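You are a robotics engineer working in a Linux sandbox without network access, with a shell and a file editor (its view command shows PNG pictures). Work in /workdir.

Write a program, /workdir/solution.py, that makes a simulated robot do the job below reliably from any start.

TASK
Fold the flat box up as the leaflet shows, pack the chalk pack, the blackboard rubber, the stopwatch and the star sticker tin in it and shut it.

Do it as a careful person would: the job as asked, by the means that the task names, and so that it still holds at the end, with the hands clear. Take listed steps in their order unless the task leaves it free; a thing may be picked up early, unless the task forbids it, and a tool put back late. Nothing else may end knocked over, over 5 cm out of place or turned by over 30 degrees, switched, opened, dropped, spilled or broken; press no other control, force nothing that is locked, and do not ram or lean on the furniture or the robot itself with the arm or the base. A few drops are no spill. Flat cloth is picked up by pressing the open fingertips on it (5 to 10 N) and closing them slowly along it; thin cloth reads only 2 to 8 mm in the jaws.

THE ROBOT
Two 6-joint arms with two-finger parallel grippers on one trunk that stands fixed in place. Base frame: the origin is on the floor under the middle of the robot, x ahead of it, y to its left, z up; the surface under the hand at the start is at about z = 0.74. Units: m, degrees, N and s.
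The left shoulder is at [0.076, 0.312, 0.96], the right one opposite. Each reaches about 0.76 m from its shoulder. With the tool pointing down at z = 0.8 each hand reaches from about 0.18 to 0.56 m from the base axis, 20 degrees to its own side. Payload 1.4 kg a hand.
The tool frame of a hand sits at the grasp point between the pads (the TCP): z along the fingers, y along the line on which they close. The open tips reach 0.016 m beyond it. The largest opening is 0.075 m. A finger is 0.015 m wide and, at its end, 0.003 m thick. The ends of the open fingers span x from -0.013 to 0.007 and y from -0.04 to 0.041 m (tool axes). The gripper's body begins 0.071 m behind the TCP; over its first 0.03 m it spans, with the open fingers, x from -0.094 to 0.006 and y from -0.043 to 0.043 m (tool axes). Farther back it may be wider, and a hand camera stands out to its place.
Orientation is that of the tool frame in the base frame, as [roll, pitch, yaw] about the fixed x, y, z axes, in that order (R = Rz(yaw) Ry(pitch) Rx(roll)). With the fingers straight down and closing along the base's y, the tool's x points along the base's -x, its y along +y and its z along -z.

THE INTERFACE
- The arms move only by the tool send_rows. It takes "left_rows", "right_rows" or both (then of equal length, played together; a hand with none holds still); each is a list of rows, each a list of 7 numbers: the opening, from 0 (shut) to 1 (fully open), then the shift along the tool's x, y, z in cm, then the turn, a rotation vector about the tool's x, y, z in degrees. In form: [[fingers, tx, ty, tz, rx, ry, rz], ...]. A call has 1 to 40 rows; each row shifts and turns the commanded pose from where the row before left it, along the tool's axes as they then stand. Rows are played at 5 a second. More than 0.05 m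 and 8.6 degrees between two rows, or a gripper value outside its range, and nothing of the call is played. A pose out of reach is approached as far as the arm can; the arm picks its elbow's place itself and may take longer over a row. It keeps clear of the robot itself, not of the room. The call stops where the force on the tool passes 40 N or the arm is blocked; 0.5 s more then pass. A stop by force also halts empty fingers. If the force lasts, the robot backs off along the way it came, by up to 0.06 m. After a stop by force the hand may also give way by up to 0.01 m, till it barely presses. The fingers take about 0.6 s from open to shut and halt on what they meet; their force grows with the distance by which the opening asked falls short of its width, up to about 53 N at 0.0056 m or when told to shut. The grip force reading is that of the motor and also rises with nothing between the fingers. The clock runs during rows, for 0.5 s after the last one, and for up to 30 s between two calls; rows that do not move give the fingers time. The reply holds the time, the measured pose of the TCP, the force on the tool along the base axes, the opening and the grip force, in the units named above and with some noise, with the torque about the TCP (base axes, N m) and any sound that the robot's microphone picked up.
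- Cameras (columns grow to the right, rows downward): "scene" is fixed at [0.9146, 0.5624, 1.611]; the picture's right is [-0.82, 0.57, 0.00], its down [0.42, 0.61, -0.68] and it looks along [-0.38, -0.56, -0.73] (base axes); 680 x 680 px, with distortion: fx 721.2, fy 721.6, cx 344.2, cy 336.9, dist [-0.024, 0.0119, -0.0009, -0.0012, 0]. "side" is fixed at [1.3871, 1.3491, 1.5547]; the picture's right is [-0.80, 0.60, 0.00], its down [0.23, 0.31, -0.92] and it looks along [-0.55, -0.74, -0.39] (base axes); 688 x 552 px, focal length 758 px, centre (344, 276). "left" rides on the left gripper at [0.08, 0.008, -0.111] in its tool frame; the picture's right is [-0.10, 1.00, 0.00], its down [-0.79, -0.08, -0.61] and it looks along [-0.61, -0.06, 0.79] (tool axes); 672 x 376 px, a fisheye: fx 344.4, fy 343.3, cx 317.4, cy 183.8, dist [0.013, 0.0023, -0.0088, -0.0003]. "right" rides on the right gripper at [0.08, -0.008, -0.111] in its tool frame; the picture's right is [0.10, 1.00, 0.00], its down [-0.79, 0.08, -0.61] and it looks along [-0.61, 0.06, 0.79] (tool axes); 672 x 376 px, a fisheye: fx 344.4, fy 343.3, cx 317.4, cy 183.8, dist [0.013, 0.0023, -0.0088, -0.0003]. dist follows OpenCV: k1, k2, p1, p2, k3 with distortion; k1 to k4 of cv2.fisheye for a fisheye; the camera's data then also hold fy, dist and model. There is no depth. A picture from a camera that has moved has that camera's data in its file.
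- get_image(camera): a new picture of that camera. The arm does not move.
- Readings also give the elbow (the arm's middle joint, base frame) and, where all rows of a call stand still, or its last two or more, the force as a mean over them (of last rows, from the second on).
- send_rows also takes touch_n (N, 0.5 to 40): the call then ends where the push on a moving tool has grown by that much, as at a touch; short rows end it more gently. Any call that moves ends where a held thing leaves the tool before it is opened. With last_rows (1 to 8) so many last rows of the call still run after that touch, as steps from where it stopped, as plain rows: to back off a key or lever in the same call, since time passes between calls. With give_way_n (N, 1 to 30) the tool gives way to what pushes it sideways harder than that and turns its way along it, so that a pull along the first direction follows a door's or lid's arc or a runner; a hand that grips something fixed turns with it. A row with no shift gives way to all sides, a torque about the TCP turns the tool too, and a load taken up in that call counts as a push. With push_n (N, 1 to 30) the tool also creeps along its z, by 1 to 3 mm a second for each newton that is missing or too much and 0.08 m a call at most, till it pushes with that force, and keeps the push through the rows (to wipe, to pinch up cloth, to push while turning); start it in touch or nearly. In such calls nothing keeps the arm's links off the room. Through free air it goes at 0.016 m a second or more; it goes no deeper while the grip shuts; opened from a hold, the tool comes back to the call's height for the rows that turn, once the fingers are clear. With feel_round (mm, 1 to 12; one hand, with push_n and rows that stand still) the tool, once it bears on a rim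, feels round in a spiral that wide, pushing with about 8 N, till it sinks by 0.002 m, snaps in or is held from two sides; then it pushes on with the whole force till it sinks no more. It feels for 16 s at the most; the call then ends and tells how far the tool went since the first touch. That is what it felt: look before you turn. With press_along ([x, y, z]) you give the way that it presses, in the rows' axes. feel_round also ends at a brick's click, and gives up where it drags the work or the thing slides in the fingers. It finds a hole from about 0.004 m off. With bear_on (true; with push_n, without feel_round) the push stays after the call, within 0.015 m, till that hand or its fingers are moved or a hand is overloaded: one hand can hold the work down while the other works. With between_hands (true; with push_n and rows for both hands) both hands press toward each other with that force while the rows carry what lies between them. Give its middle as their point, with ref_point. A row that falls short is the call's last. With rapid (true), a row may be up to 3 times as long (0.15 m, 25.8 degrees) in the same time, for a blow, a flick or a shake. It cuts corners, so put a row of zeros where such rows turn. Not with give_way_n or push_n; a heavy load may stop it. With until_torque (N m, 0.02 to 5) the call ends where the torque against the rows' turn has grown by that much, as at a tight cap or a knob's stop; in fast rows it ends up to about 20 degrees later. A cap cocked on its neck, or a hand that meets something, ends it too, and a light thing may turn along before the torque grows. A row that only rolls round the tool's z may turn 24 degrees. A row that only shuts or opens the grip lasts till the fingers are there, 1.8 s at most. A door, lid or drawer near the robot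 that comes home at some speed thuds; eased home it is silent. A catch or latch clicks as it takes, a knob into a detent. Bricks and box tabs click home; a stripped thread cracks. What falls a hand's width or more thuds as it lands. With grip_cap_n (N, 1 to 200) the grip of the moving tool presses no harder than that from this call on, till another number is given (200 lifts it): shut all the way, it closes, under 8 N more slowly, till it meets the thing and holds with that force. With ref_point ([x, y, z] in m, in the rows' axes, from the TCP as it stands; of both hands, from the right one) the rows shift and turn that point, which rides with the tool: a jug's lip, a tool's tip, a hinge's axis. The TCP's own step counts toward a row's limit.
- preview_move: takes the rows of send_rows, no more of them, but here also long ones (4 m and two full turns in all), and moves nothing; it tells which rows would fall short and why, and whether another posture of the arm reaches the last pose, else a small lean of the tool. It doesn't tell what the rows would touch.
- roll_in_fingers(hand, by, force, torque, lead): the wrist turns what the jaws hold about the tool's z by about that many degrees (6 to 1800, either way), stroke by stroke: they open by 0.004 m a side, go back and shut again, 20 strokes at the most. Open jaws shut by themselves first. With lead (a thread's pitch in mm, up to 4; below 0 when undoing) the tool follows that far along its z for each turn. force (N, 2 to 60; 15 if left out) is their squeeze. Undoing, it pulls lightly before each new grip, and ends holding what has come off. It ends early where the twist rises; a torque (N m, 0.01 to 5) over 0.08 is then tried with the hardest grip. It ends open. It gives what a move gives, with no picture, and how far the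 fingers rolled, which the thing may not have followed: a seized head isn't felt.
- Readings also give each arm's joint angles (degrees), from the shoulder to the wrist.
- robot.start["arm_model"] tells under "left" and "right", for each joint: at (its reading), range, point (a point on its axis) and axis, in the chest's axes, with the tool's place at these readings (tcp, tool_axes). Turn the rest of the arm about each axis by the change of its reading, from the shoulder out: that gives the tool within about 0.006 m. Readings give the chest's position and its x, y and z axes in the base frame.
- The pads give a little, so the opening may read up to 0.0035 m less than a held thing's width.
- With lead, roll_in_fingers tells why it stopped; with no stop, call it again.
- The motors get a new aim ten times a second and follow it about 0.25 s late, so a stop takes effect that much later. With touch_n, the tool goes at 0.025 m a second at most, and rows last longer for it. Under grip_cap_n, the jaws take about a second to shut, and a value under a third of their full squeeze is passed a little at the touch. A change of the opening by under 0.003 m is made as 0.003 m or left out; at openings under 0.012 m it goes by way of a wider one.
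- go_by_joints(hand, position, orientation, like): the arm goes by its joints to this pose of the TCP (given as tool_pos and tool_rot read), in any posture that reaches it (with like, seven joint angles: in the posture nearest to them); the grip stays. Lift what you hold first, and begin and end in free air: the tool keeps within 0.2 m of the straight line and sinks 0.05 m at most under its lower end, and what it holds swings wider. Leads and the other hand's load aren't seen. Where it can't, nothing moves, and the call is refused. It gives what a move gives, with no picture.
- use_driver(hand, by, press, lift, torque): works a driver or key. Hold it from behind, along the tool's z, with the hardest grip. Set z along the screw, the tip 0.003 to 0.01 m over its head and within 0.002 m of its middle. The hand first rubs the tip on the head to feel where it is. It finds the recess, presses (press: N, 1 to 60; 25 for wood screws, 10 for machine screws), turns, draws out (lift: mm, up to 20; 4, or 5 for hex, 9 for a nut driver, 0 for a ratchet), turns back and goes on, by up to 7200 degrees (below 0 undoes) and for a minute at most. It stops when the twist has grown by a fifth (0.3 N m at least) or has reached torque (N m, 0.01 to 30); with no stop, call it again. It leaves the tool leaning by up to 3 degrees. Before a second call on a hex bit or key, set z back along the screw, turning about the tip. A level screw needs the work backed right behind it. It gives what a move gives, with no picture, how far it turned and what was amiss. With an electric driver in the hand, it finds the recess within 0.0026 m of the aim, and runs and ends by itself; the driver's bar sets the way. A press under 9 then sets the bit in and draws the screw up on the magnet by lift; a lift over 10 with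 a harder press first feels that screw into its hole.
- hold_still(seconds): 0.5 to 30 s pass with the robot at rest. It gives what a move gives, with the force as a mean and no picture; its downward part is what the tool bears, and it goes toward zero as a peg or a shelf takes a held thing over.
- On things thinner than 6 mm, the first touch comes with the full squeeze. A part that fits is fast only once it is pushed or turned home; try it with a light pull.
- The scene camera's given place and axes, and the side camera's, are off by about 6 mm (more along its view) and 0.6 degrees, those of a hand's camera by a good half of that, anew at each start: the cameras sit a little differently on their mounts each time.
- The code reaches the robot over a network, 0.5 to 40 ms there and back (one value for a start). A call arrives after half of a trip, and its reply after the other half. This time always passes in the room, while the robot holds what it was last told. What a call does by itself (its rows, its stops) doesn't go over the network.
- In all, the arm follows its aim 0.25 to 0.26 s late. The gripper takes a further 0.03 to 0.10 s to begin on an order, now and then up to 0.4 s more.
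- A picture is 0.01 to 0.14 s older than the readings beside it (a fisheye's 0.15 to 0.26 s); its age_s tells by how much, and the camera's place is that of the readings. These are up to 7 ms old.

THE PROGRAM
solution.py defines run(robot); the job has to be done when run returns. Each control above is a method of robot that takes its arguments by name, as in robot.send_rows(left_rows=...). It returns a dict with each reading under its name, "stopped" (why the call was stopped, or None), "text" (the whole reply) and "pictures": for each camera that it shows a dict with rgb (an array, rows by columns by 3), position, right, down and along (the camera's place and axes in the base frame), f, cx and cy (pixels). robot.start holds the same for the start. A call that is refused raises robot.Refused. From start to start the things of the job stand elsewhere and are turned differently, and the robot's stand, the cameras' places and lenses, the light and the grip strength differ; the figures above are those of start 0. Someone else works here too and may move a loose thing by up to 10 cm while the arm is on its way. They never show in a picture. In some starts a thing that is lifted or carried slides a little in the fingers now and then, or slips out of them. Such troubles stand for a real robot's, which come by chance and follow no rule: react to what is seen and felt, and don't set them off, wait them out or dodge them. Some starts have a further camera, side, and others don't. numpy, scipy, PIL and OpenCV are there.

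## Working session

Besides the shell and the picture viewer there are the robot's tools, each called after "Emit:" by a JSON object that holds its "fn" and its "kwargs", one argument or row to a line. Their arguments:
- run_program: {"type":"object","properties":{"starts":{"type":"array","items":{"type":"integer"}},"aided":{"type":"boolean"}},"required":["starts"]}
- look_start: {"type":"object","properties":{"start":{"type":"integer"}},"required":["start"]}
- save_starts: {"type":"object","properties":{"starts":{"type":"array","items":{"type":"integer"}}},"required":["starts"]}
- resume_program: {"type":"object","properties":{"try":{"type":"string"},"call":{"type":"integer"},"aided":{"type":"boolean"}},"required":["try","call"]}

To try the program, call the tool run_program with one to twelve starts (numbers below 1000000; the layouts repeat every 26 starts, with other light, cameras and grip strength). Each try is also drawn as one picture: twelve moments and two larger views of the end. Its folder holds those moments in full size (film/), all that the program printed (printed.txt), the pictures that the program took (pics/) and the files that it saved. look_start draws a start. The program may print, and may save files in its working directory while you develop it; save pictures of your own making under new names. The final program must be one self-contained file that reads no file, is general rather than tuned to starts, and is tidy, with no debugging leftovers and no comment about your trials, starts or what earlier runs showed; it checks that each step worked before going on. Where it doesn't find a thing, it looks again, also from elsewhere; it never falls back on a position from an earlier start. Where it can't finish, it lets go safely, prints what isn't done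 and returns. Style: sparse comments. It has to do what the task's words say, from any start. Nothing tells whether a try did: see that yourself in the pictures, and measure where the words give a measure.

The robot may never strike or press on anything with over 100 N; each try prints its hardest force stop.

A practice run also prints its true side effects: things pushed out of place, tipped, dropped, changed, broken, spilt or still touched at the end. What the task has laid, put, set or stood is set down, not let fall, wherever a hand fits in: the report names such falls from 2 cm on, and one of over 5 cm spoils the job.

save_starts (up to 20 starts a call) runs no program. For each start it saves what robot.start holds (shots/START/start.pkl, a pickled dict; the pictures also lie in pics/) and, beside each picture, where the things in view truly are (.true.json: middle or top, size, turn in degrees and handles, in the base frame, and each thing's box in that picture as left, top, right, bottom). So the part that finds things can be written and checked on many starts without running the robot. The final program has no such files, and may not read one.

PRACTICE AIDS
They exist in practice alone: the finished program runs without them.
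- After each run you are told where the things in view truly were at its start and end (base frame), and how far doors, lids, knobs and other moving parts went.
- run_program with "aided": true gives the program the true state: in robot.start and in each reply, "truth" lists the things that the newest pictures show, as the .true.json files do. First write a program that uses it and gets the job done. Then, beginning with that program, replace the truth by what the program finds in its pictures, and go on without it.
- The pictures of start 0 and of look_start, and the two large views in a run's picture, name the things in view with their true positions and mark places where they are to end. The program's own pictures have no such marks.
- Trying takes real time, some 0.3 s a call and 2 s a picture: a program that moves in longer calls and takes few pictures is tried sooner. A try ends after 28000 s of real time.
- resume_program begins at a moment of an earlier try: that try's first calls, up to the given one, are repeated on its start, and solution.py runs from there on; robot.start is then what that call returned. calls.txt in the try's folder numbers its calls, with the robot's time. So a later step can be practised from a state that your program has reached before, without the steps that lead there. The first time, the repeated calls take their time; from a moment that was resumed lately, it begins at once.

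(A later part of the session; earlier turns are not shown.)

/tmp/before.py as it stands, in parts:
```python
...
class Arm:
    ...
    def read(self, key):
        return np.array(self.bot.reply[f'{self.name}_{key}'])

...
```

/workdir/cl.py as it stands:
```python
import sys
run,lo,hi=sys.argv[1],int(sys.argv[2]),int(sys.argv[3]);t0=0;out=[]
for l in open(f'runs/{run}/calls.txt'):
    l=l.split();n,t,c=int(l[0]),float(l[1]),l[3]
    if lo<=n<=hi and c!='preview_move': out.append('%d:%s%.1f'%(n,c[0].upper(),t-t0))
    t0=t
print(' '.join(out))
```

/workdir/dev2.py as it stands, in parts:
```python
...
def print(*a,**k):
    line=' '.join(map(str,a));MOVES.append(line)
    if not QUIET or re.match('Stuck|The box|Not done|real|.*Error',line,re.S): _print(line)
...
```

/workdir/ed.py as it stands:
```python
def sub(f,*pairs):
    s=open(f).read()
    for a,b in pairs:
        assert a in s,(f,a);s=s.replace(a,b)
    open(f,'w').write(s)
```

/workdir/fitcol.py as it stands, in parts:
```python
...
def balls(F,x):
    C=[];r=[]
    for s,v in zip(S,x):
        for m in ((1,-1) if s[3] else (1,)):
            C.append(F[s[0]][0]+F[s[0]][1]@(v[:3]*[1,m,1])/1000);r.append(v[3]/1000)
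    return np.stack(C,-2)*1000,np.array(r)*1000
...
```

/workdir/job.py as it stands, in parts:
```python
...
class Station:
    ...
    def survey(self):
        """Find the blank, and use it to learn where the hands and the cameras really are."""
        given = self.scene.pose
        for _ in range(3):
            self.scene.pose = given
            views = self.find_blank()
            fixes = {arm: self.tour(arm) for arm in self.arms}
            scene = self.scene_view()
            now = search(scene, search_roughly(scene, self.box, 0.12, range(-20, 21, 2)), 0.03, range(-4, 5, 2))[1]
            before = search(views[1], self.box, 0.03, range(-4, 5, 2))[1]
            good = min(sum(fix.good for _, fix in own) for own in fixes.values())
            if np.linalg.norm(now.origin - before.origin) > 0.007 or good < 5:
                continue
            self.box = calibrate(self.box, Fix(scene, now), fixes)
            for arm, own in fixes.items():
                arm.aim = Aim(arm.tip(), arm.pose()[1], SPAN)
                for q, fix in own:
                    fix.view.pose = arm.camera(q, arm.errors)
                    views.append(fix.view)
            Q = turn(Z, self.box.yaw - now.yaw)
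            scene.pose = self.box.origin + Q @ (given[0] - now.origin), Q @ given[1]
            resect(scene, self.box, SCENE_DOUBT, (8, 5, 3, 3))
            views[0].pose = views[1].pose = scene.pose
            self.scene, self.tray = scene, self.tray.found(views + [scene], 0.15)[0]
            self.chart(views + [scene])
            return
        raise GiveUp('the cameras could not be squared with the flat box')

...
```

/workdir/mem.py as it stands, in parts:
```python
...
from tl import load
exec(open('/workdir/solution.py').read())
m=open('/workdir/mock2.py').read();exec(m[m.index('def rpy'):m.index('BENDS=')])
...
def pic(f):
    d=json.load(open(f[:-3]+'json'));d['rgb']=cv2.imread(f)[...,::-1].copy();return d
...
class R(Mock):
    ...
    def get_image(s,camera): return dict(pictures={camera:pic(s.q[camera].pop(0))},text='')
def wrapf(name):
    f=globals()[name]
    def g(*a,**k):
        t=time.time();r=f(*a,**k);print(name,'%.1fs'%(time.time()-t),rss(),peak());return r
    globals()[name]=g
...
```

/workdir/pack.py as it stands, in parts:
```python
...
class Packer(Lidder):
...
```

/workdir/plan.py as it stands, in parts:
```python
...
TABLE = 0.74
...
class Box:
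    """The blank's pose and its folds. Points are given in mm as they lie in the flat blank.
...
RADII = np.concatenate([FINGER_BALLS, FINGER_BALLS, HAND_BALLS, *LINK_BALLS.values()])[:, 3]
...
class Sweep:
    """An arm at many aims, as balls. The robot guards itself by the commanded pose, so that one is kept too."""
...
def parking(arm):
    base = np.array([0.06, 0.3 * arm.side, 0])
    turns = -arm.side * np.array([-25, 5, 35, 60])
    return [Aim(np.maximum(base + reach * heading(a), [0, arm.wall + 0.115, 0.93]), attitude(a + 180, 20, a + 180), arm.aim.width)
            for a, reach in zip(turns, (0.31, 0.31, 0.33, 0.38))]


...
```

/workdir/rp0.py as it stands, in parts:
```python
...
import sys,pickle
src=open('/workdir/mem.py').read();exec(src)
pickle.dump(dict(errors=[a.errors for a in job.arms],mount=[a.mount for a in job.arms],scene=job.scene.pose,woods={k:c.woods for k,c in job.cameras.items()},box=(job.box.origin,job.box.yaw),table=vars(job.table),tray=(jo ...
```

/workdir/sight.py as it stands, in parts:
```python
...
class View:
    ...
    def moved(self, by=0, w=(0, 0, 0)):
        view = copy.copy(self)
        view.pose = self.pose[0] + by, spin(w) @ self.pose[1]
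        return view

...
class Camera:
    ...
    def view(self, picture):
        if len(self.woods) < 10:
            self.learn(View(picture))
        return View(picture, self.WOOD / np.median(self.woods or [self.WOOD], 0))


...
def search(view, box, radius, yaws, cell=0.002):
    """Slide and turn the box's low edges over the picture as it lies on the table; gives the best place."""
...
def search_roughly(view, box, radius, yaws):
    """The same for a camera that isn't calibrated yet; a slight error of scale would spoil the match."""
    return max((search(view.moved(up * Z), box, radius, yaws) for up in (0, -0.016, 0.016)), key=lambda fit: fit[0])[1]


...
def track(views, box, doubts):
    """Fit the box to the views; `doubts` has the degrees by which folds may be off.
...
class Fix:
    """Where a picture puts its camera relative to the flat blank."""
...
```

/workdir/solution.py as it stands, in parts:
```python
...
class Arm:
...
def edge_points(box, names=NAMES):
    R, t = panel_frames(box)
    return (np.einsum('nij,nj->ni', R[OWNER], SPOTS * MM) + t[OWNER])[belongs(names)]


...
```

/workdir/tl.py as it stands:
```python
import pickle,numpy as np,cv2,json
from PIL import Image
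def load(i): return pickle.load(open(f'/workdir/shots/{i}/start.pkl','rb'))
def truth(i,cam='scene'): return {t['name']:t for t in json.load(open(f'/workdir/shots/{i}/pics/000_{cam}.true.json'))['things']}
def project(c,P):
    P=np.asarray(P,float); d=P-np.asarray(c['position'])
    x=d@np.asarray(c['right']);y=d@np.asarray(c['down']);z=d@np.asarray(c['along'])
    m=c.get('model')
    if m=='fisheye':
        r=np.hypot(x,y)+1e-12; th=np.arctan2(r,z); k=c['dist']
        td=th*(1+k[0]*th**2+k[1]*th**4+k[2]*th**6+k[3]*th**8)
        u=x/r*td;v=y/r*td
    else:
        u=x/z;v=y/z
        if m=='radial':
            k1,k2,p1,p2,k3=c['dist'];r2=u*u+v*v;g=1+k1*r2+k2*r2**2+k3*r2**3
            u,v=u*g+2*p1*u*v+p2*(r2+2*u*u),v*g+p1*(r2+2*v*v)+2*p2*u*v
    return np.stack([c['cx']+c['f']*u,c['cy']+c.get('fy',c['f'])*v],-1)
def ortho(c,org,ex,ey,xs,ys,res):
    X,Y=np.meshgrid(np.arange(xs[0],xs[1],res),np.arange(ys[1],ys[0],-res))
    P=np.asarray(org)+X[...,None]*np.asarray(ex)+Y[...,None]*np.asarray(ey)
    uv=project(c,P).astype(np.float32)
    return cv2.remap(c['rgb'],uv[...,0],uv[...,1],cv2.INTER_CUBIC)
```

```bash
cd /workdir && export OMP_NUM_THREADS=1 OPENBLAS_NUM_THREADS=1; cat > rp8.py <<'E'
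import sys
src=open('/workdir/mem.py').read();exec(src[:src.index('def wrapf')])
job=Packer(R());cam=job.cameras['scene']
print([f.split('/')[-1] for f in fs if 'scene' in f])
truth=Box([.318,-.169,.74],-133)
for f in [f for f in fs if 'scene' in f][1:]:
    v=cam.view(pic(f))
    b=search_roughly(v,Box([0.4,0,TABLE],0),0.36,range(0,360,2))
    s,n=search(v,search_roughly(v,b,0.12,range(-20,21,2)),0.03,range(-4,5,2))
    s2,n2=search(v,b,0.03,range(-4,5,2))
    fx=Fix(v.moved(),b)
    print(f[-13:],b.origin.round(3),round(b.yaw,1),'|',n.origin.round(4),round(n.yaw,1),round(s,2),'|',n2.origin.round(4),round(n2.yaw,1),fx.good,flush=True)
E
python rp8.py 123_start164 & 
(python - <<'E'
import cv2,numpy as np,glob
fs=sorted(glob.glob('/workdir/runs/123_start164/pics/*scene.png'))
cv2.imwrite('/workdir/v/a.png',np.hstack([cv2.imread(fs[i])[100:500,200:600] for i in(1,2,3)]))
fs=sorted(f for f in glob.glob('/workdir/runs/123_start164/pics/*.png') if ('left' in f or 'right' in f) and '000_' not in f)[:18]
ims=[cv2.resize(cv2.imread(f),(448,250)) for f in fs]
for im,f in zip(ims,fs): cv2.putText(im,f.split('/')[-1],(5,240),0,.6,(0,255,255),2)
cv2.imwrite('/workdir/v/b.png',np.vstack([np.hstack(ims[i:i+3]) for i in range(0,18,3)]))
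E
) ; sed -n '/^class Fix/,/^def calibrate/p' sight.py; sed -n '/^def calibrate/,/^class /p' sight.py | head -50; sed -n '/^def search(/,/^def track/p' sight.py | head -70; wait
```

```text
class Fix:
    """Where a picture puts its camera relative to the flat blank."""

    def __init__(self, view, box):
        self.view, self.given = view, view.pose
        box = search(view, box, 0.05, np.arange(-9, 10, 1.5))[1]
        (position, axes), points, fits = view.pose, Edges(view, box).points, []
        pivot = points.sum(0) / max(len(points), 1)
        for zoom, *tilt in product((1, 0.92, 1.08), (0, -0.07, 0.07), (0, -0.07, 0.07)):
            Q = spin([*tilt, 0])
            view.pose = pivot + zoom * Q @ (position - pivot), Q @ axes
            edges, covariance = resect(view, box, HAND_DOUBT, (12, 9, 6, 4, 3))
            fits.append((evidence([view], box), edges, covariance, view.pose))
            if edges.found.sum() > 0.87 * edges.seen.sum():
                break
        _, edges, self.covariance, view.pose = max(fits, key=lambda fit: fit[0])
        self.good = edges.found.sum() > max(30, 0.6 * edges.seen.sum())
        self.position, self.axes = box.R.T @ (view.pose[0] - box.origin), box.R.T @ view.pose[1]

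    def errors(self, box, pose, doubt):
        turned = unspin(pose[1] @ (box.R @ self.axes).T)
        root = np.linalg.cholesky(self.covariance + np.diag(doubt ** 2))
        return np.linalg.solve(root, np.r_[pose[0] - box.origin - box.R @ self.position, turned])


def find_fingertips(views, guesses):
    """The open fingers stay put in a hand camera's pictures while the bright table changes behind them."""
    image = cv2.GaussianBlur(np.percentile([view.rgb[..., 0].copy() for view in views], 70, 0), (0, 0), 0.7)
    found = []
    for corner in guesses.astype(int) - [30, 32]:
        patch = cv2.resize(image[corner[1]:corner[1] + 70, corner[0]:corner[0] + 60], None, fx=4, fy=4)
        labels = ndimage.label(patch < (np.median(patch[:32]) + np.percentile(patch[-40:], 10)) / 2)[0]
        rows, columns = np.nonzero(labels == np.bincount(labels[-4:].ravel(), minlength=2)[1:].argmax() + 1)
        if not len(rows) or rows.min() < 32:
            return None
        found.append(corner + [columns[rows < rows.min() + 8].mean() / 4 - 0.375, rows.min() / 4 - 0.5])
    return np.array(found)


def calibrate(box, scene, fixes):
def calibrate(box, scene, fixes):
    """Find the arms' errors and the blank's true place together; `fixes` has each arm's joint angles and fix per picture."""
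    tips = {}
    for arm, own in fixes.items():
        views = [fix.view for _, fix in own]
        tips[arm] = find_fingertips(views, views[0].project(FINGERTIPS, arm.mounted(np.zeros(18))))

    def misses(x):
        place = shifted(box, x[:3])
        out = [scene.errors(place, scene.given, SCENE_DOUBT)]
        for (arm, own), errors in zip(fixes.items(), x[3:].reshape(2, 18) * ARM_DOUBT):
            poses = zip(*arm.camera(np.array([q for q, _ in own]), errors))
            out += [soften(fix.errors(place, pose, np.array([0.001] * 3 + [0.004] * 3)), 2)
                    for (_, fix), pose in zip(own, poses) if fix.good]
            if tips[arm] is not None:
                out.append(soften((own[0][1].view.project(FINGERTIPS, arm.mounted(errors)) - tips[arm]).ravel() / 0.7, 3))
        return np.concatenate(out + [x[3:]])

    fit = least_squares(misses, np.zeros(39), ftol=1e-4, max_nfev=40)
    for arm, errors in zip(fixes, fit.x[3:].reshape(2, 18) * ARM_DOUBT):
        arm.errors = errors
    return shifted(box, fit.x[:3])


# ---------------------------------------------------------------- the table and what stands on it


def is_blue(rgb):
    return (rgb[..., 2] > 1.45 * rgb[..., 0]) & (rgb[..., 2] > rgb[..., 1]) & (rgb[..., 2] > 35)


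class Table:
def search(view, box, radius, yaws, cell=0.002):
    """Slide and turn the box's low edges over the picture as it lies on the table; gives the best place."""
    n, border = round(radius / cell), round(0.42 / cell)
    corner = box.origin[:2] - (n + border) * cell
    image = sample(view.card_tone, view.project(table_grid(corner, (2 * (n + border) + 1,) * 2, cell, TABLE + 0.003)))
    blocked = cv2.dilate(np.isnan(image[..., 0]).astype(np.uint8), np.ones((7, 7))) > 0
    image = np.nan_to_num(image)
    i, j = np.mgrid[-6:7, -6:7] * cell / MM
    maps = {}
    for k in range(18):
        c, s = heading(10 * k)[:2]
        across, window = j * c - i * s, np.exp(-0.5 * ((i * c + j * s) / 5) ** 2)
        narrow, wide, fine = (w / w.sum() for w in (window * np.exp(-0.5 * (across / mm) ** 2) for mm in (2.3, 4.6, 1.6)))
        band = cv2.filter2D(image.mean(2), -1, wide - narrow) / 0.008
        change = np.sqrt((cv2.filter2D(image, -1, fine * across / 1.6 ** 2) ** 2).mean(2)) / 0.012
        for is_line, strength in ((True, band), (False, change)):
            maps[k, is_line] = cv2.blur(np.where(blocked, 0, credit(strength) + 0.2 * is_line), (2, 2)).astype(np.float32)
    best = -np.inf, box
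    eye = view.pose[0]
    for yaw in yaws:
        turned = box.at(box.origin, box.yaw + yaw)
        edges = Edges(view, turned, in_picture=False)
        ends = np.array([edges.points, edges.points + edges.tangents * MM])
        ends = eye + (ends - eye) * ((eye[2] - TABLE - 0.003) / (eye[2] - ends[..., 2:]))
        bins = np.rint(np.degrees(np.arctan2(*(ends[1] - ends[0]).T[1::-1])) / 10).astype(int) % 18
        cells = np.rint((ends[0, :, :2] - box.origin[:2]) / cell).astype(int)
        low = (edges.points[:, 2] < TABLE + 0.06) & (np.abs(cells) < border).all(1)
        total = np.zeros((2 * n + 1,) * 2, np.float32)
        for (a, b), k, is_line in zip(cells[low] + border, bins[low], edges.is_line[low]):
            total += maps[k, is_line][a:a + 2 * n + 1, b:b + 2 * n + 1]
        if total.max() > best[0]:
            shift = (np.array(np.unravel_index(total.argmax(), total.shape)) - n) * cell
            best = total.max(), box.at(box.origin + [*shift, 0], turned.yaw)
    return best


def search_roughly(view, box, radius, yaws):
    """The same for a camera that isn't calibrated yet; a slight error of scale would spoil the match."""
    return max((search(view.moved(up * Z), box, radius, yaws) for up in (0, -0.016, 0.016)), key=lambda fit: fit[0])[1]


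def soften(misses, scale):
    return np.sign(misses) * scale * np.sqrt(np.log1p((misses / scale) ** 2))


def shifted(box, d):
    """The box moved by mm along the table and turned by degrees."""
    return box.at(box.origin + [d[0] * MM, d[1] * MM, 0], box.yaw + d[2])


def best_shift(views, box, chosen, reach=60):
    grid = np.mgrid[-30:31:2, -30:31:2, -9:9.1:1].reshape(3, -1).T
    total = -((grid / [12, 12, 4]) ** 2).sum(1)
    for view in views:
        edges = Edges(view, box, chosen)
        credits = ndimage.maximum_filter1d(credit(edges.strength(reach)), 3, 1)
        credits[:, [0, -1]] = 0
        slopes = np.array([edges.shifts(edges.carried(panel_frames(shifted(box, d)))) for d in np.eye(3)])
        for row, slope in zip(credits, slopes.T):
            total += row.take(np.rint((grid @ slope + reach) / PITCH).astype(int), mode='clip')
    return shifted(box, grid[total.argmax()])


def evidence(views, box, chosen=True, weights=np.ones(len(OWNER))):
    edges = [Edges(view, box, chosen) for view in views]
    return sum(credit(e.strength(1)).max(1, initial=-1) @ (e.shares() * weights[e.index]) for e in edges)


def best_angle(views, box, name, doubt, chosen):
    """The fold's likeliest angle, and by how much rival angles leave it in doubt."""
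['000_scene.png', '005_scene.png', '103_scene.png', '109_scene.png', '199_scene.png', '204_scene.png', '294_scene.png']
005_scene.png [ 0.332 -0.168  0.74 ] 228 | [ 0.332 -0.186  0.74 ] 228 38.36 | [ 0.332 -0.186  0.74 ] 228 True
103_scene.png [ 0.334 -0.166  0.74 ] 228 | [ 0.336 -0.192  0.74 ] 228 17.51 | [ 0.336 -0.192  0.74 ] 228 True
109_scene.png [ 0.332 -0.168  0.74 ] 228 | [ 0.332 -0.186  0.74 ] 228 37.54 | [ 0.332 -0.186  0.74 ] 228 True
199_scene.png [ 0.334 -0.168  0.74 ] 228 | [ 0.336 -0.192  0.74 ] 228 16.65 | [ 0.336 -0.192  0.74 ] 228 True
204_scene.png [ 0.334 -0.166  0.74 ] 228 | [ 0.332 -0.186  0.74 ] 228 37.28 | [ 0.332 -0.186  0.74 ] 228 True
294_scene.png [ 0.334 -0.166  0.74 ] 228 | [ 0.336 -0.192  0.74 ] 228 16.43 | [ 0.336 -0.192  0.74 ] 228 True
```

View /workdir/v/a.png

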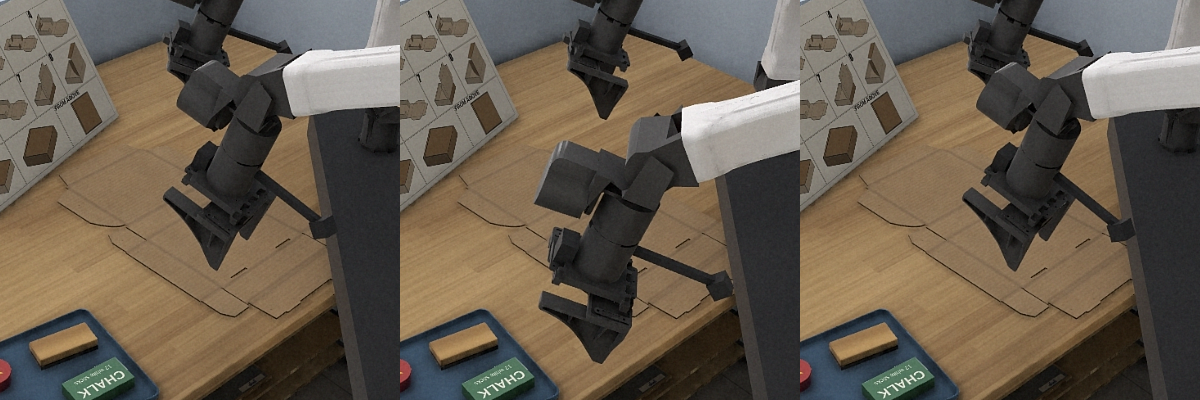

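View /workdir/v/b.png

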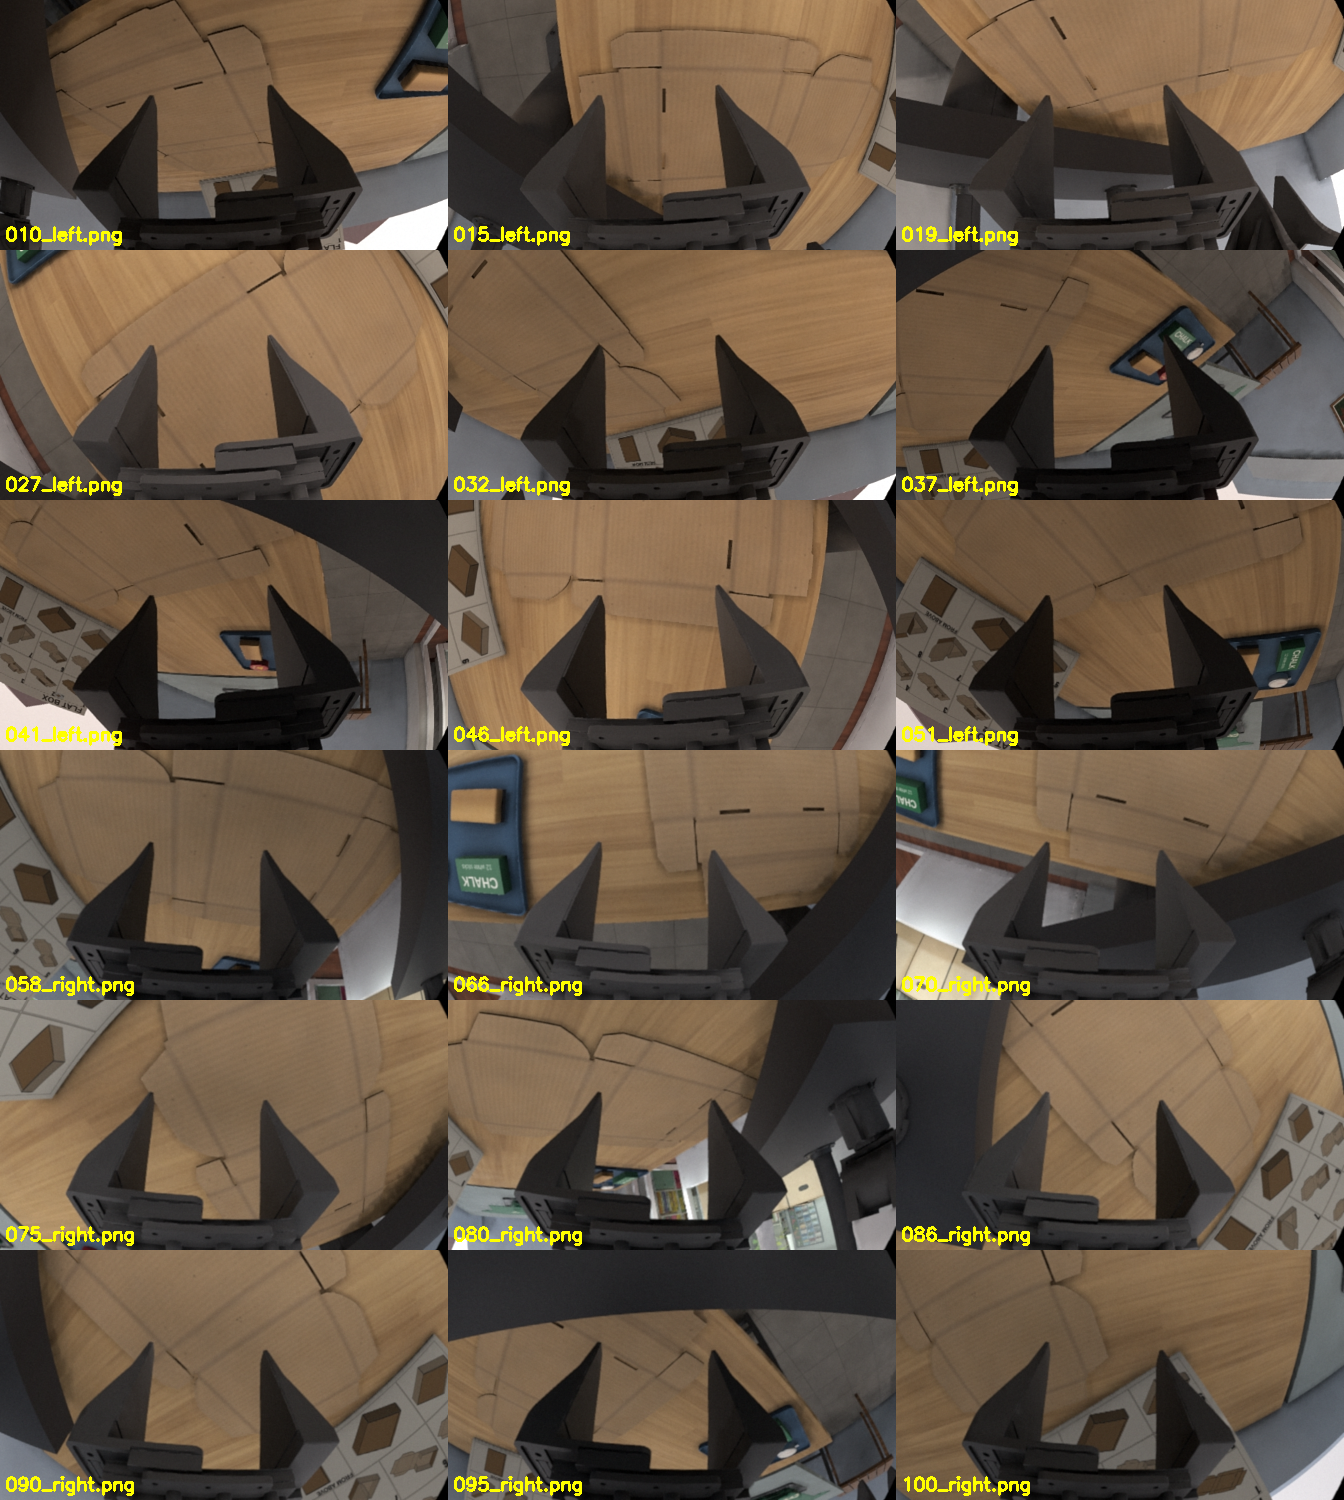

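```bash
cd /workdir && export OMP_NUM_THREADS=1 OPENBLAS_NUM_THREADS=1; grep -n "def parking" -A14 plan.py; grep -n "stand_aside" *.py | grep -v -E '^(solution|x|e|rp|it|lg|t|s[cvt])'; sed -n 169,291p lid.py; cat > rp9.py <<'E'
import sys,glob,json,numpy as np
from tl import load
exec(open('/workdir/solution.py').read())
class A: pass
import types
for r in sorted(glob.glob('/workdir/runs/12[23]_*')):
    d=json.load(open(r+'/pics/000_scene.json'));eye=np.array(d['position'])
    st=int(r.split('start')[1]);S=load(st%26)
    out=[]
    for name in('left','right'):
        arm=Arm(type('B',(),dict(reply=S)),name)
        places=parking(arm)[:3];balls=Sweep(arm,places).balls
        pts=edge_points(Box([.33,-.16,.74],-130))
        zoom=(eye[2]-TABLE)/(eye[2]-balls[...,2:])
        gaps=np.linalg.norm((eye+(balls-eye)*zoom)[:,:,None]-pts,axis=-1)-zoom*RADII[:,None]
        out.append((gaps.min(1)<0.035).mean(1).round(2))
    print(st,eye.round(2),*out)
E
python rp9.py
```

```text
162:def parking(arm):
163-    base = np.array([0.06, 0.3 * arm.side, 0])
164-    turns = -arm.side * np.array([-25, 5, 35, 60])
165-    return [Aim(np.maximum(base + reach * heading(a), [0, arm.wall + 0.115, 0.93]), attitude(a + 180, 20, a + 180), arm.aim.width)
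166-            for a, reach in zip(turns, (0.31, 0.31, 0.33, 0.38))]
167-
168-
169-def shortfall(room, tight_start, tight_end):
170-    """How far a path comes too near to things, allowing for ends that are meant to be near them."""
171-    need, ramp = np.full(len(room), 0.015), 0.003 * np.arange(len(room)) - 0.004
172-    if tight_start:
173-        need = np.minimum(need, room[0] + ramp)
174-    if tight_end:
175-        need = np.minimum(need, room[-1] + ramp[::-1])
176-    return max(0, (need - room).max())
job.py:132:    def stand_aside(self, points, arms=None):
job.py:158:                self.stand_aside(edge_points(self.box))
job.py:183:        self.stand_aside(edge_points(self.box), [arm])
job.py:264:                    self.stand_aside(edge_points(self.box))
mock2.py:56:            s.stand_aside(s.tray.outline());s.loose={k:riding(t,s.tray0,s.tray) for k,t in s.items.items() if k not in s.packed}
pack.py:121:        self.stand_aside(self.tray.outline())
    def shut_lid(self):
        """Push the lid over with a fingertip while two others keep its wings in, and press it home."""
        box, left, right, start = self.box, self.left, self.right, swing(self.box)
        options = []
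        for first_lean, last_lean in product((0, 12, 24), (0, 10)):
            push = astride(box, first_lean, last_lean)
            late = [push(POISED, 29, 34), push(NEARLY_SHUT, 29, 40), push(182, 52, 0, -20 * Z)]
            early = [push(start - 6).but(HOVER), push(start - 6), push(90), push(BENT)]
            room = min(margins(right, [late], self.around)[0], 0.02)
            options.append((right, early, 1e-4 * (first_lean + 2 * last_lean) - room, (push, late, room)))
        if start > BENT:
            push = min(options, key=lambda option: option[2])[3][0]
            yield from self.ease_in(push)
            return self.press_home(push)
        held_room, _, (push, late, room), stop = self.teamwork(options, lambda arm, worker, _: self.backstop(arm, worker))
        wings = [on_left_wing(box, *choice) for choice in product((1, -1), (15, 25), (0, 15, 30))]
        paths = [[wing(POISED, 74).but(-0.035 * box.R @ X), wing(POISED, 92, 4), wing(NEARLY_SHUT, 92, 4)] for wing in wings]
        rooms = np.minimum(margins(left, paths, self.around, Sweep(right, late[:2])), 0.02)
        best = np.argmax(rooms - [1.5e-4 * lean_of(path[0]) for path in paths] + self.whims(len(paths)))
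        yield min(held_room, room, rooms[best])
        self.approach({right: push(start - 6).but(HOVER), left: backed(stop, 0.04)})
        self.bot.move({left: [stop], right: [push(start - 6)]})
        self.expect(OPEN)
        try:
            self.bend_lid(push, start)
            self.go({left: paths[best][0]})
            self.swing_over(push, wings[best])
        except Again:
            self.draw_back(push)
            raise
        self.press_home(push)

    def from_front(self, y, z):
        return [self.box.aim((x, y, z), attitude(camera, lean, toward))
                for x, camera, lean, toward in product((0, 30), range(0, 360, 30), (25, 35, 45), (-100, -125, -150))]

    def backstop(self, arm, worker):
        """Where shut fingertips before the front wall keep the box from sliding while the lid comes over, and their room."""
        stops = self.from_front(-95, 22)
        room = margins(arm, [[stop, backed(stop, 0.04)] for stop in stops], self.around, worker)
        sweep = Sweep(arm, stops)
        room = np.min([room, sweep.gap_from(self.box, ABOVE_PADS) + 0.012]
                      + [sweep.gap_from(swung(self.box, a), skip=FRONT) - 0.004 for a in (110, 120, BENT)], 0)
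        best = np.argmax(np.minimum(room, 0.02) - [1e-4 * lean_of(stop) for stop in stops])
        return stops[best], room[best]

    def ease_in(self, push):
        """Push the tuck off the top of the front wall while a fingertip bears on the lid."""
        left, right, back = self.left, self.right, -0.04 * self.box.R @ Y
        bear, pokes = push(ON_WALL, 52, 0, -3 * Z), self.from_front(-62, 62)
        rooms = margins(left, [[poke.but(back), poke] for poke in pokes], self.around, Sweep(right, [bear]))
        best = np.argmax(np.minimum(rooms, 0.02) + [3e-4 * lean_of(poke) for poke in pokes] + self.whims(len(pokes)))
        yield rooms[best]
        poke = pokes[best]
        self.approach({right: push(swing(self.box) - 10, 52, 0).but(0.03 * Z), left: poke.but(back)})
        self.expect(AJAR, SHUT, OPEN)
        left.settle(0.003)
        right.move(bear, step=0.008)
        left.move(poke.but(force=2 * self.box.R @ Y), step=0.004)
        right.move(push(ON_WALL + 4, 52, 0, -4 * Z), step=0.004)
        left.move(poke.but(back), poke.but(1.5 * back + 0.04 * Z))

    def lid_angle(self):
        """The lid's angle from the table, by the fingertip behind it."""
        _, y, z = self.box.local(self.right.tip(self.right.aim.at))
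        return np.degrees(np.arctan2(z - 50, y - 88)) % 360

    def bend_lid(self, push, start):
        """Crease the lid while the box can't slide, so that it takes little force from then on."""
        self.right.busy = True
        self.right.move(*[push(a, force=a / 45 * rising(a, Y)[1]) for a in np.linspace(start, BENT, 8)], step=0.015)
        self.bot.wait(8)
        self.right.move(push(POISED))
        self.box = swung(self.box, POISED)
        self.left.move(backed(self.left.aim, 0.04))

    def swing_over(self, push, wing):
        left, right, outward = self.left, self.right, -self.box.R @ X
        self.bot.move({right: [push(POISED, 40, 32)], left: [wing(POISED, 74)]})
        for a in range(POISED, 183, 7):
            ahead, force = np.interp(a, [POISED, NEARLY_SHUT], [32, 40]), 2 * rising(a, Y)[1] * (a > POISED) - 3.5 * X - Z
            level = min(a, self.lid_angle() + 7, NEARLY_SHUT)
            self.bot.move({right: [push(a, 29, ahead, force)], left: [wing(level, 95, 4.5)]}, persist=2)
            if self.lid_angle() > NEARLY_SHUT - 5:
                away = [slack(left.aim).but(by) for by in (0.03 * outward, 0.06 * outward + 0.02 * Z)]
                onto = [push(NEARLY_SHUT + 3, 40, 36, -3 * Z), push(NEARLY_SHUT + 5, 52, 0, -4 * Z)]
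                self.bot.move({right: onto, left: away}, persist=2)
                return
        raise Again('the lid jams')

    def draw_back(self, push):
        """Let the lid swing open against the fingertip."""
        self.left.move(slack(self.left.aim).but(self.box.R @ [-0.025, -0.01, 0.01]), persist=1)
        angles = np.linspace(min(self.lid_angle(), NEARLY_SHUT), 45, 8)
        self.right.move(*[push(a) for a in angles], push(45).but(HOVER), persist=1)
        self.right.busy = False
        self.expect(OPEN)

    def press_home(self, push):
        self.expect(SHUT, AJAR, OPEN)
        for a, weight in ((ON_WALL, 5), (171, 8), (176, 12)):
            self.right.move(push(a, 52, 0, -weight * Z), step=0.004, persist=1)
        if self.lid_angle() > 172:
            self.right.move(push(182, 52, 0, -20 * Z), step=0.004, persist=1)
            self.bot.wait(15)
        self.seated = 0.03 < self.right.tip(self.right.aim.at)[2] - TABLE < 0.05
        self.right.move(*lift_off(self.right))

    def is_raised(self, now):
        return now['back'] + now['lid'] > (42 if self.goes['setback'] < 2 else 34)

    def is_creased(self, now):
        return self.goes['pinch'] > (0 if now['tuck'] > 94 else 1)

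    def lid_flaps(self):
        self.achieve('folding up the back wall', self.raise_back, self.is_raised, BACK_PLACE)
        for name, place in FLAP_PLACES.items():
            self.achieve(f'folding in the {name}', lambda: self.fold_flap(name), lambda now: now[name] > 63, place)
            if name == 'tuck':
                self.achieve('creasing the tuck', self.crease_tuck, self.is_creased, place)

    def close(self):
        self.achieve('shutting the lid', self.shut_lid, lambda now: self.seated and now['back'] + now['lid'] > 176.5, LAST_PLACE)
157 [0.63 0.68 1.41] [0.   0.33 0.23] [0. 0. 0.]
158 [0.95 0.66 1.85] [0.   0.02 0.19] [0.   0.   0.04]
159 [0.48 0.7  1.67] [0.   0.43 0.49] [0.   0.   0.05]
160 [0.51 1.02 1.76] [0.3  0.57 0.3 ] [0.   0.   0.01]
161 [0.79 0.48 1.48] [0.   0.01 0.13] [0. 0. 0.]
177 [0.47 0.65 1.72] [0.   0.36 0.52] [0.   0.   0.11]
178 [ 0.17 -0.67  1.52] [0. 0. 0.] [0.52 0.35 0.  ]
200 [ 0.97 -0.22  1.49] [0. 0. 0.] [0.   0.02 0.04]
162 [ 0.26 -0.63  1.6 ] [0. 0. 0.] [0.74 0.41 0.06]
163 [0.84 0.95 1.74] [0.   0.29 0.23] [0. 0. 0.]
164 [0.39 1.03 1.64] [0.47 0.59 0.3 ] [0. 0. 0.]
165 [0.8  0.6  1.59] [0.   0.07 0.22] [0. 0. 0.]
166 [ 1.02 -0.55  1.54] [0. 0. 0.] [0.  0.1 0. ]
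167 [0.07 0.69 1.95] [0.19 0.38 0.63] [0.   0.05 0.26]
168 [0.85 0.35 1.68] [0.   0.   0.07] [0.   0.   0.08]
169 [0.62 0.73 1.6 ] [0.   0.37 0.28] [0. 0. 0.]
```

```bash
cd /workdir && export OMP_NUM_THREADS=1 OPENBLAS_NUM_THREADS=1; python - <<'E'
from ed import sub
sub('job.py',("""        for _ in range(3):
            self.scene.pose = given
""","""        for tolerance in (0.007, 0.014, 0.02):  # an arm in the scene camera's way shifts the estimate a little
            self.scene.pose = given
"""),("np.linalg.norm(now.origin - before.origin) > 0.007 or","np.linalg.norm(now.origin - before.origin) > tolerance or"))
E
python fin.py; cat > rp8.py <<'E'
import sys
src=open('/workdir/mem.py').read();exec(src[:src.index('def wrapf')])
job=Packer(R());cam=job.cameras['scene']
for a in job.arms: a.mount=Arm(type('B',(),dict(reply=load(st%26))),a.name).mount
c0=calibrate
def calibrate(box,scene,fixes):
    print('good',scene.good,[[f.good for _,f in o] for o in fixes.values()],flush=True);return c0(box,scene,fixes)
job.survey();print(job.box.origin,job.box.yaw,job.tray.origin,job.tray.yaw,flush=True)
for f in [f for f in fs if 'scene' in f][1:3]:
    v=cam.view(pic(f));v.pose=job.scene.pose
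    s,n=search(v,job.box,0.03,range(-4,5,1));print(f[-13:],s,(n.origin-job.box.origin).round(4),n.yaw-job.box.yaw)
    b,score,share,spread=track([v],job.box,{});print('   track',(b.origin-job.box.origin).round(4),b.yaw-job.box.yaw,share)
E
(timeout 280 python rp8.py 123_start164 > v/a.txt 2>&1 &) ; ls runs/123_start163/pics | grep png | sort -n | tail -22; python cl.py 123_start163 1150 1281 | tail -5
```

```text
2637 lines; long: []
1135_scene.png
1137_right.png
1142_scene.png
1148_left.png
1164_left.png
1173_scene.png
1175_left.png
1177_right.png
1182_scene.png
1188_left.png
1204_left.png
1213_scene.png
1215_left.png
1217_right.png
1225_left.png
1268_scene.png
1270_left.png
1272_right.png
1285_scene.png
1288_scene.png
1290_left.png
1317_scene.png
1150:S0.9 1152:S1.5 1154:S1.1 1156:S0.7 1158:S3.7 1160:S1.7 1162:S7.1 1163:H1.1 1164:G0.0 1166:S1.3 1168:S1.4 1170:S2.5 1172:S1.1 1173:G0.0 1174:H1.1 1175:G0.0 1176:H1.1 1177:G0.0 1179:S2.5 1181:S1.5 1183:S3.4 1184:H1.0 1185:G0.0 1187:S1.5 1189:S4.7 1190:H8.5 1192:S1.0 1194:S1.1 1196:S3.7 1198:S1.9 1200:S0.9 1202:S0.9 1204:S0.8 1206:S0.7 1208:S1.3 1210:S0.7 1212:S0.7 1214:S0.8 1216:S2.5 1218:S1.0 1220:S1.1 1222:S1.1 1224:S1.2 1225:H15.5 1227:S2.1 1228:G0.0 1229:H1.1 1230:G0.0 1231:H1.0 1232:G0.0 1234:S2.5 1236:S1.2 1238:S2.5 1240:S1.2 1242:S1.5 1244:S1.7 1245:G0.0 1247:S2.8 1248:G0.0 1249:H1.1 1250:G0.0 1252:S1.0 1254:S1.9 1256:S0.7 1258:S2.4 1260:S1.1 1262:S1.4 1264:S1.3 1266:S1.3 1268:S1.1 1270:S0.7 1272:S2.6 1274:S3.1 1276:S0.8 1277:G0.0 1279:S2.0 1281:S1.9
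```

```bash
cd /workdir && python - <<'E'
import cv2,numpy as np
d='/workdir/runs/123_start163/pics/'
a=[cv2.imread(d+n+'.png') for n in('1215_left','1225_left','1270_left','1290_left')]
s=[cv2.resize(cv2.imread(d+n+'.png')[230:418,300:636],(672,376),interpolation=cv2.INTER_CUBIC) for n in('1213_scene','1317_scene')]
cv2.imwrite('v/a.png',np.vstack([np.hstack(a[:2]),np.hstack(a[2:]),np.hstack(s)]))
E
sleep 100; cat v/a.txt
```

```text
good True [[np.True_, np.True_, np.True_, np.True_, np.True_, np.True_, np.True_, np.True_, np.True_], [np.True_, np.True_, np.True_, np.True_, np.True_, np.True_, np.True_, np.True_, np.True_]]
```

View /workdir/v/a.png

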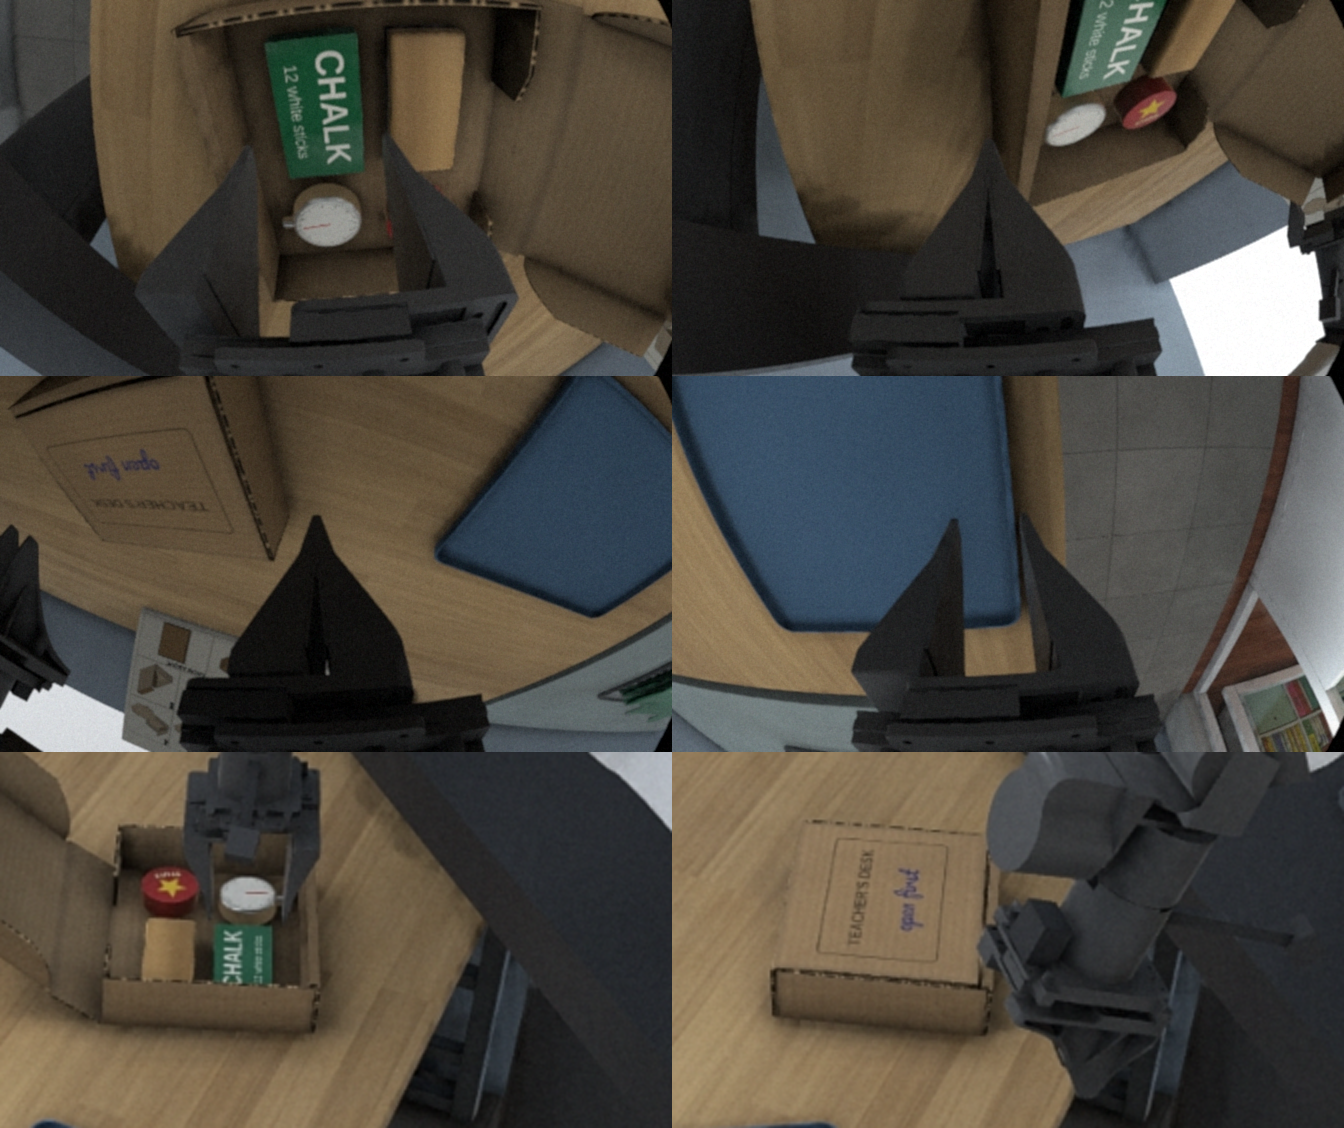

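```bash
cd /workdir && sleep 20; cat v/a.txt; diff solution.py bak/fin6/solution.py; mkdir -p bak/fin7 && cp core.py plan.py sight.py job.py fold.py lid.py pack.py main.py solution.py bak/fin7/
```

```text
good True [[np.True_, np.True_, np.True_, np.True_, np.True_, np.True_, np.True_, np.True_, np.True_], [np.True_, np.True_, np.True_, np.True_, np.True_, np.True_, np.True_, np.True_, np.True_]]
[ 0.32320237 -0.16700835  0.74      ] 227.9510076703936 [0.569 0.194 0.74 ] 37.0
005_scene.png 73.44501 [0. 0. 0.] 0.0
   track [-0.0005  0.0017  0.    ] 0.0929652011095925 0.8564593301435407
103_scene.png 42.803085 [0. 0. 0.] 0.0
   track [-0.0004  0.0016  0.    ] 0.048353873676063586 0.7692307692307693
1312c1312
<         for tolerance in (0.007, 0.014, 0.02):  # an arm in the scene camera's way shifts the estimate a little
---
>         for _ in range(3):
1320c1320
<             if np.linalg.norm(now.origin - before.origin) > tolerance or good < 5:
---
>             if np.linalg.norm(now.origin - before.origin) > 0.007 or good < 5:
```

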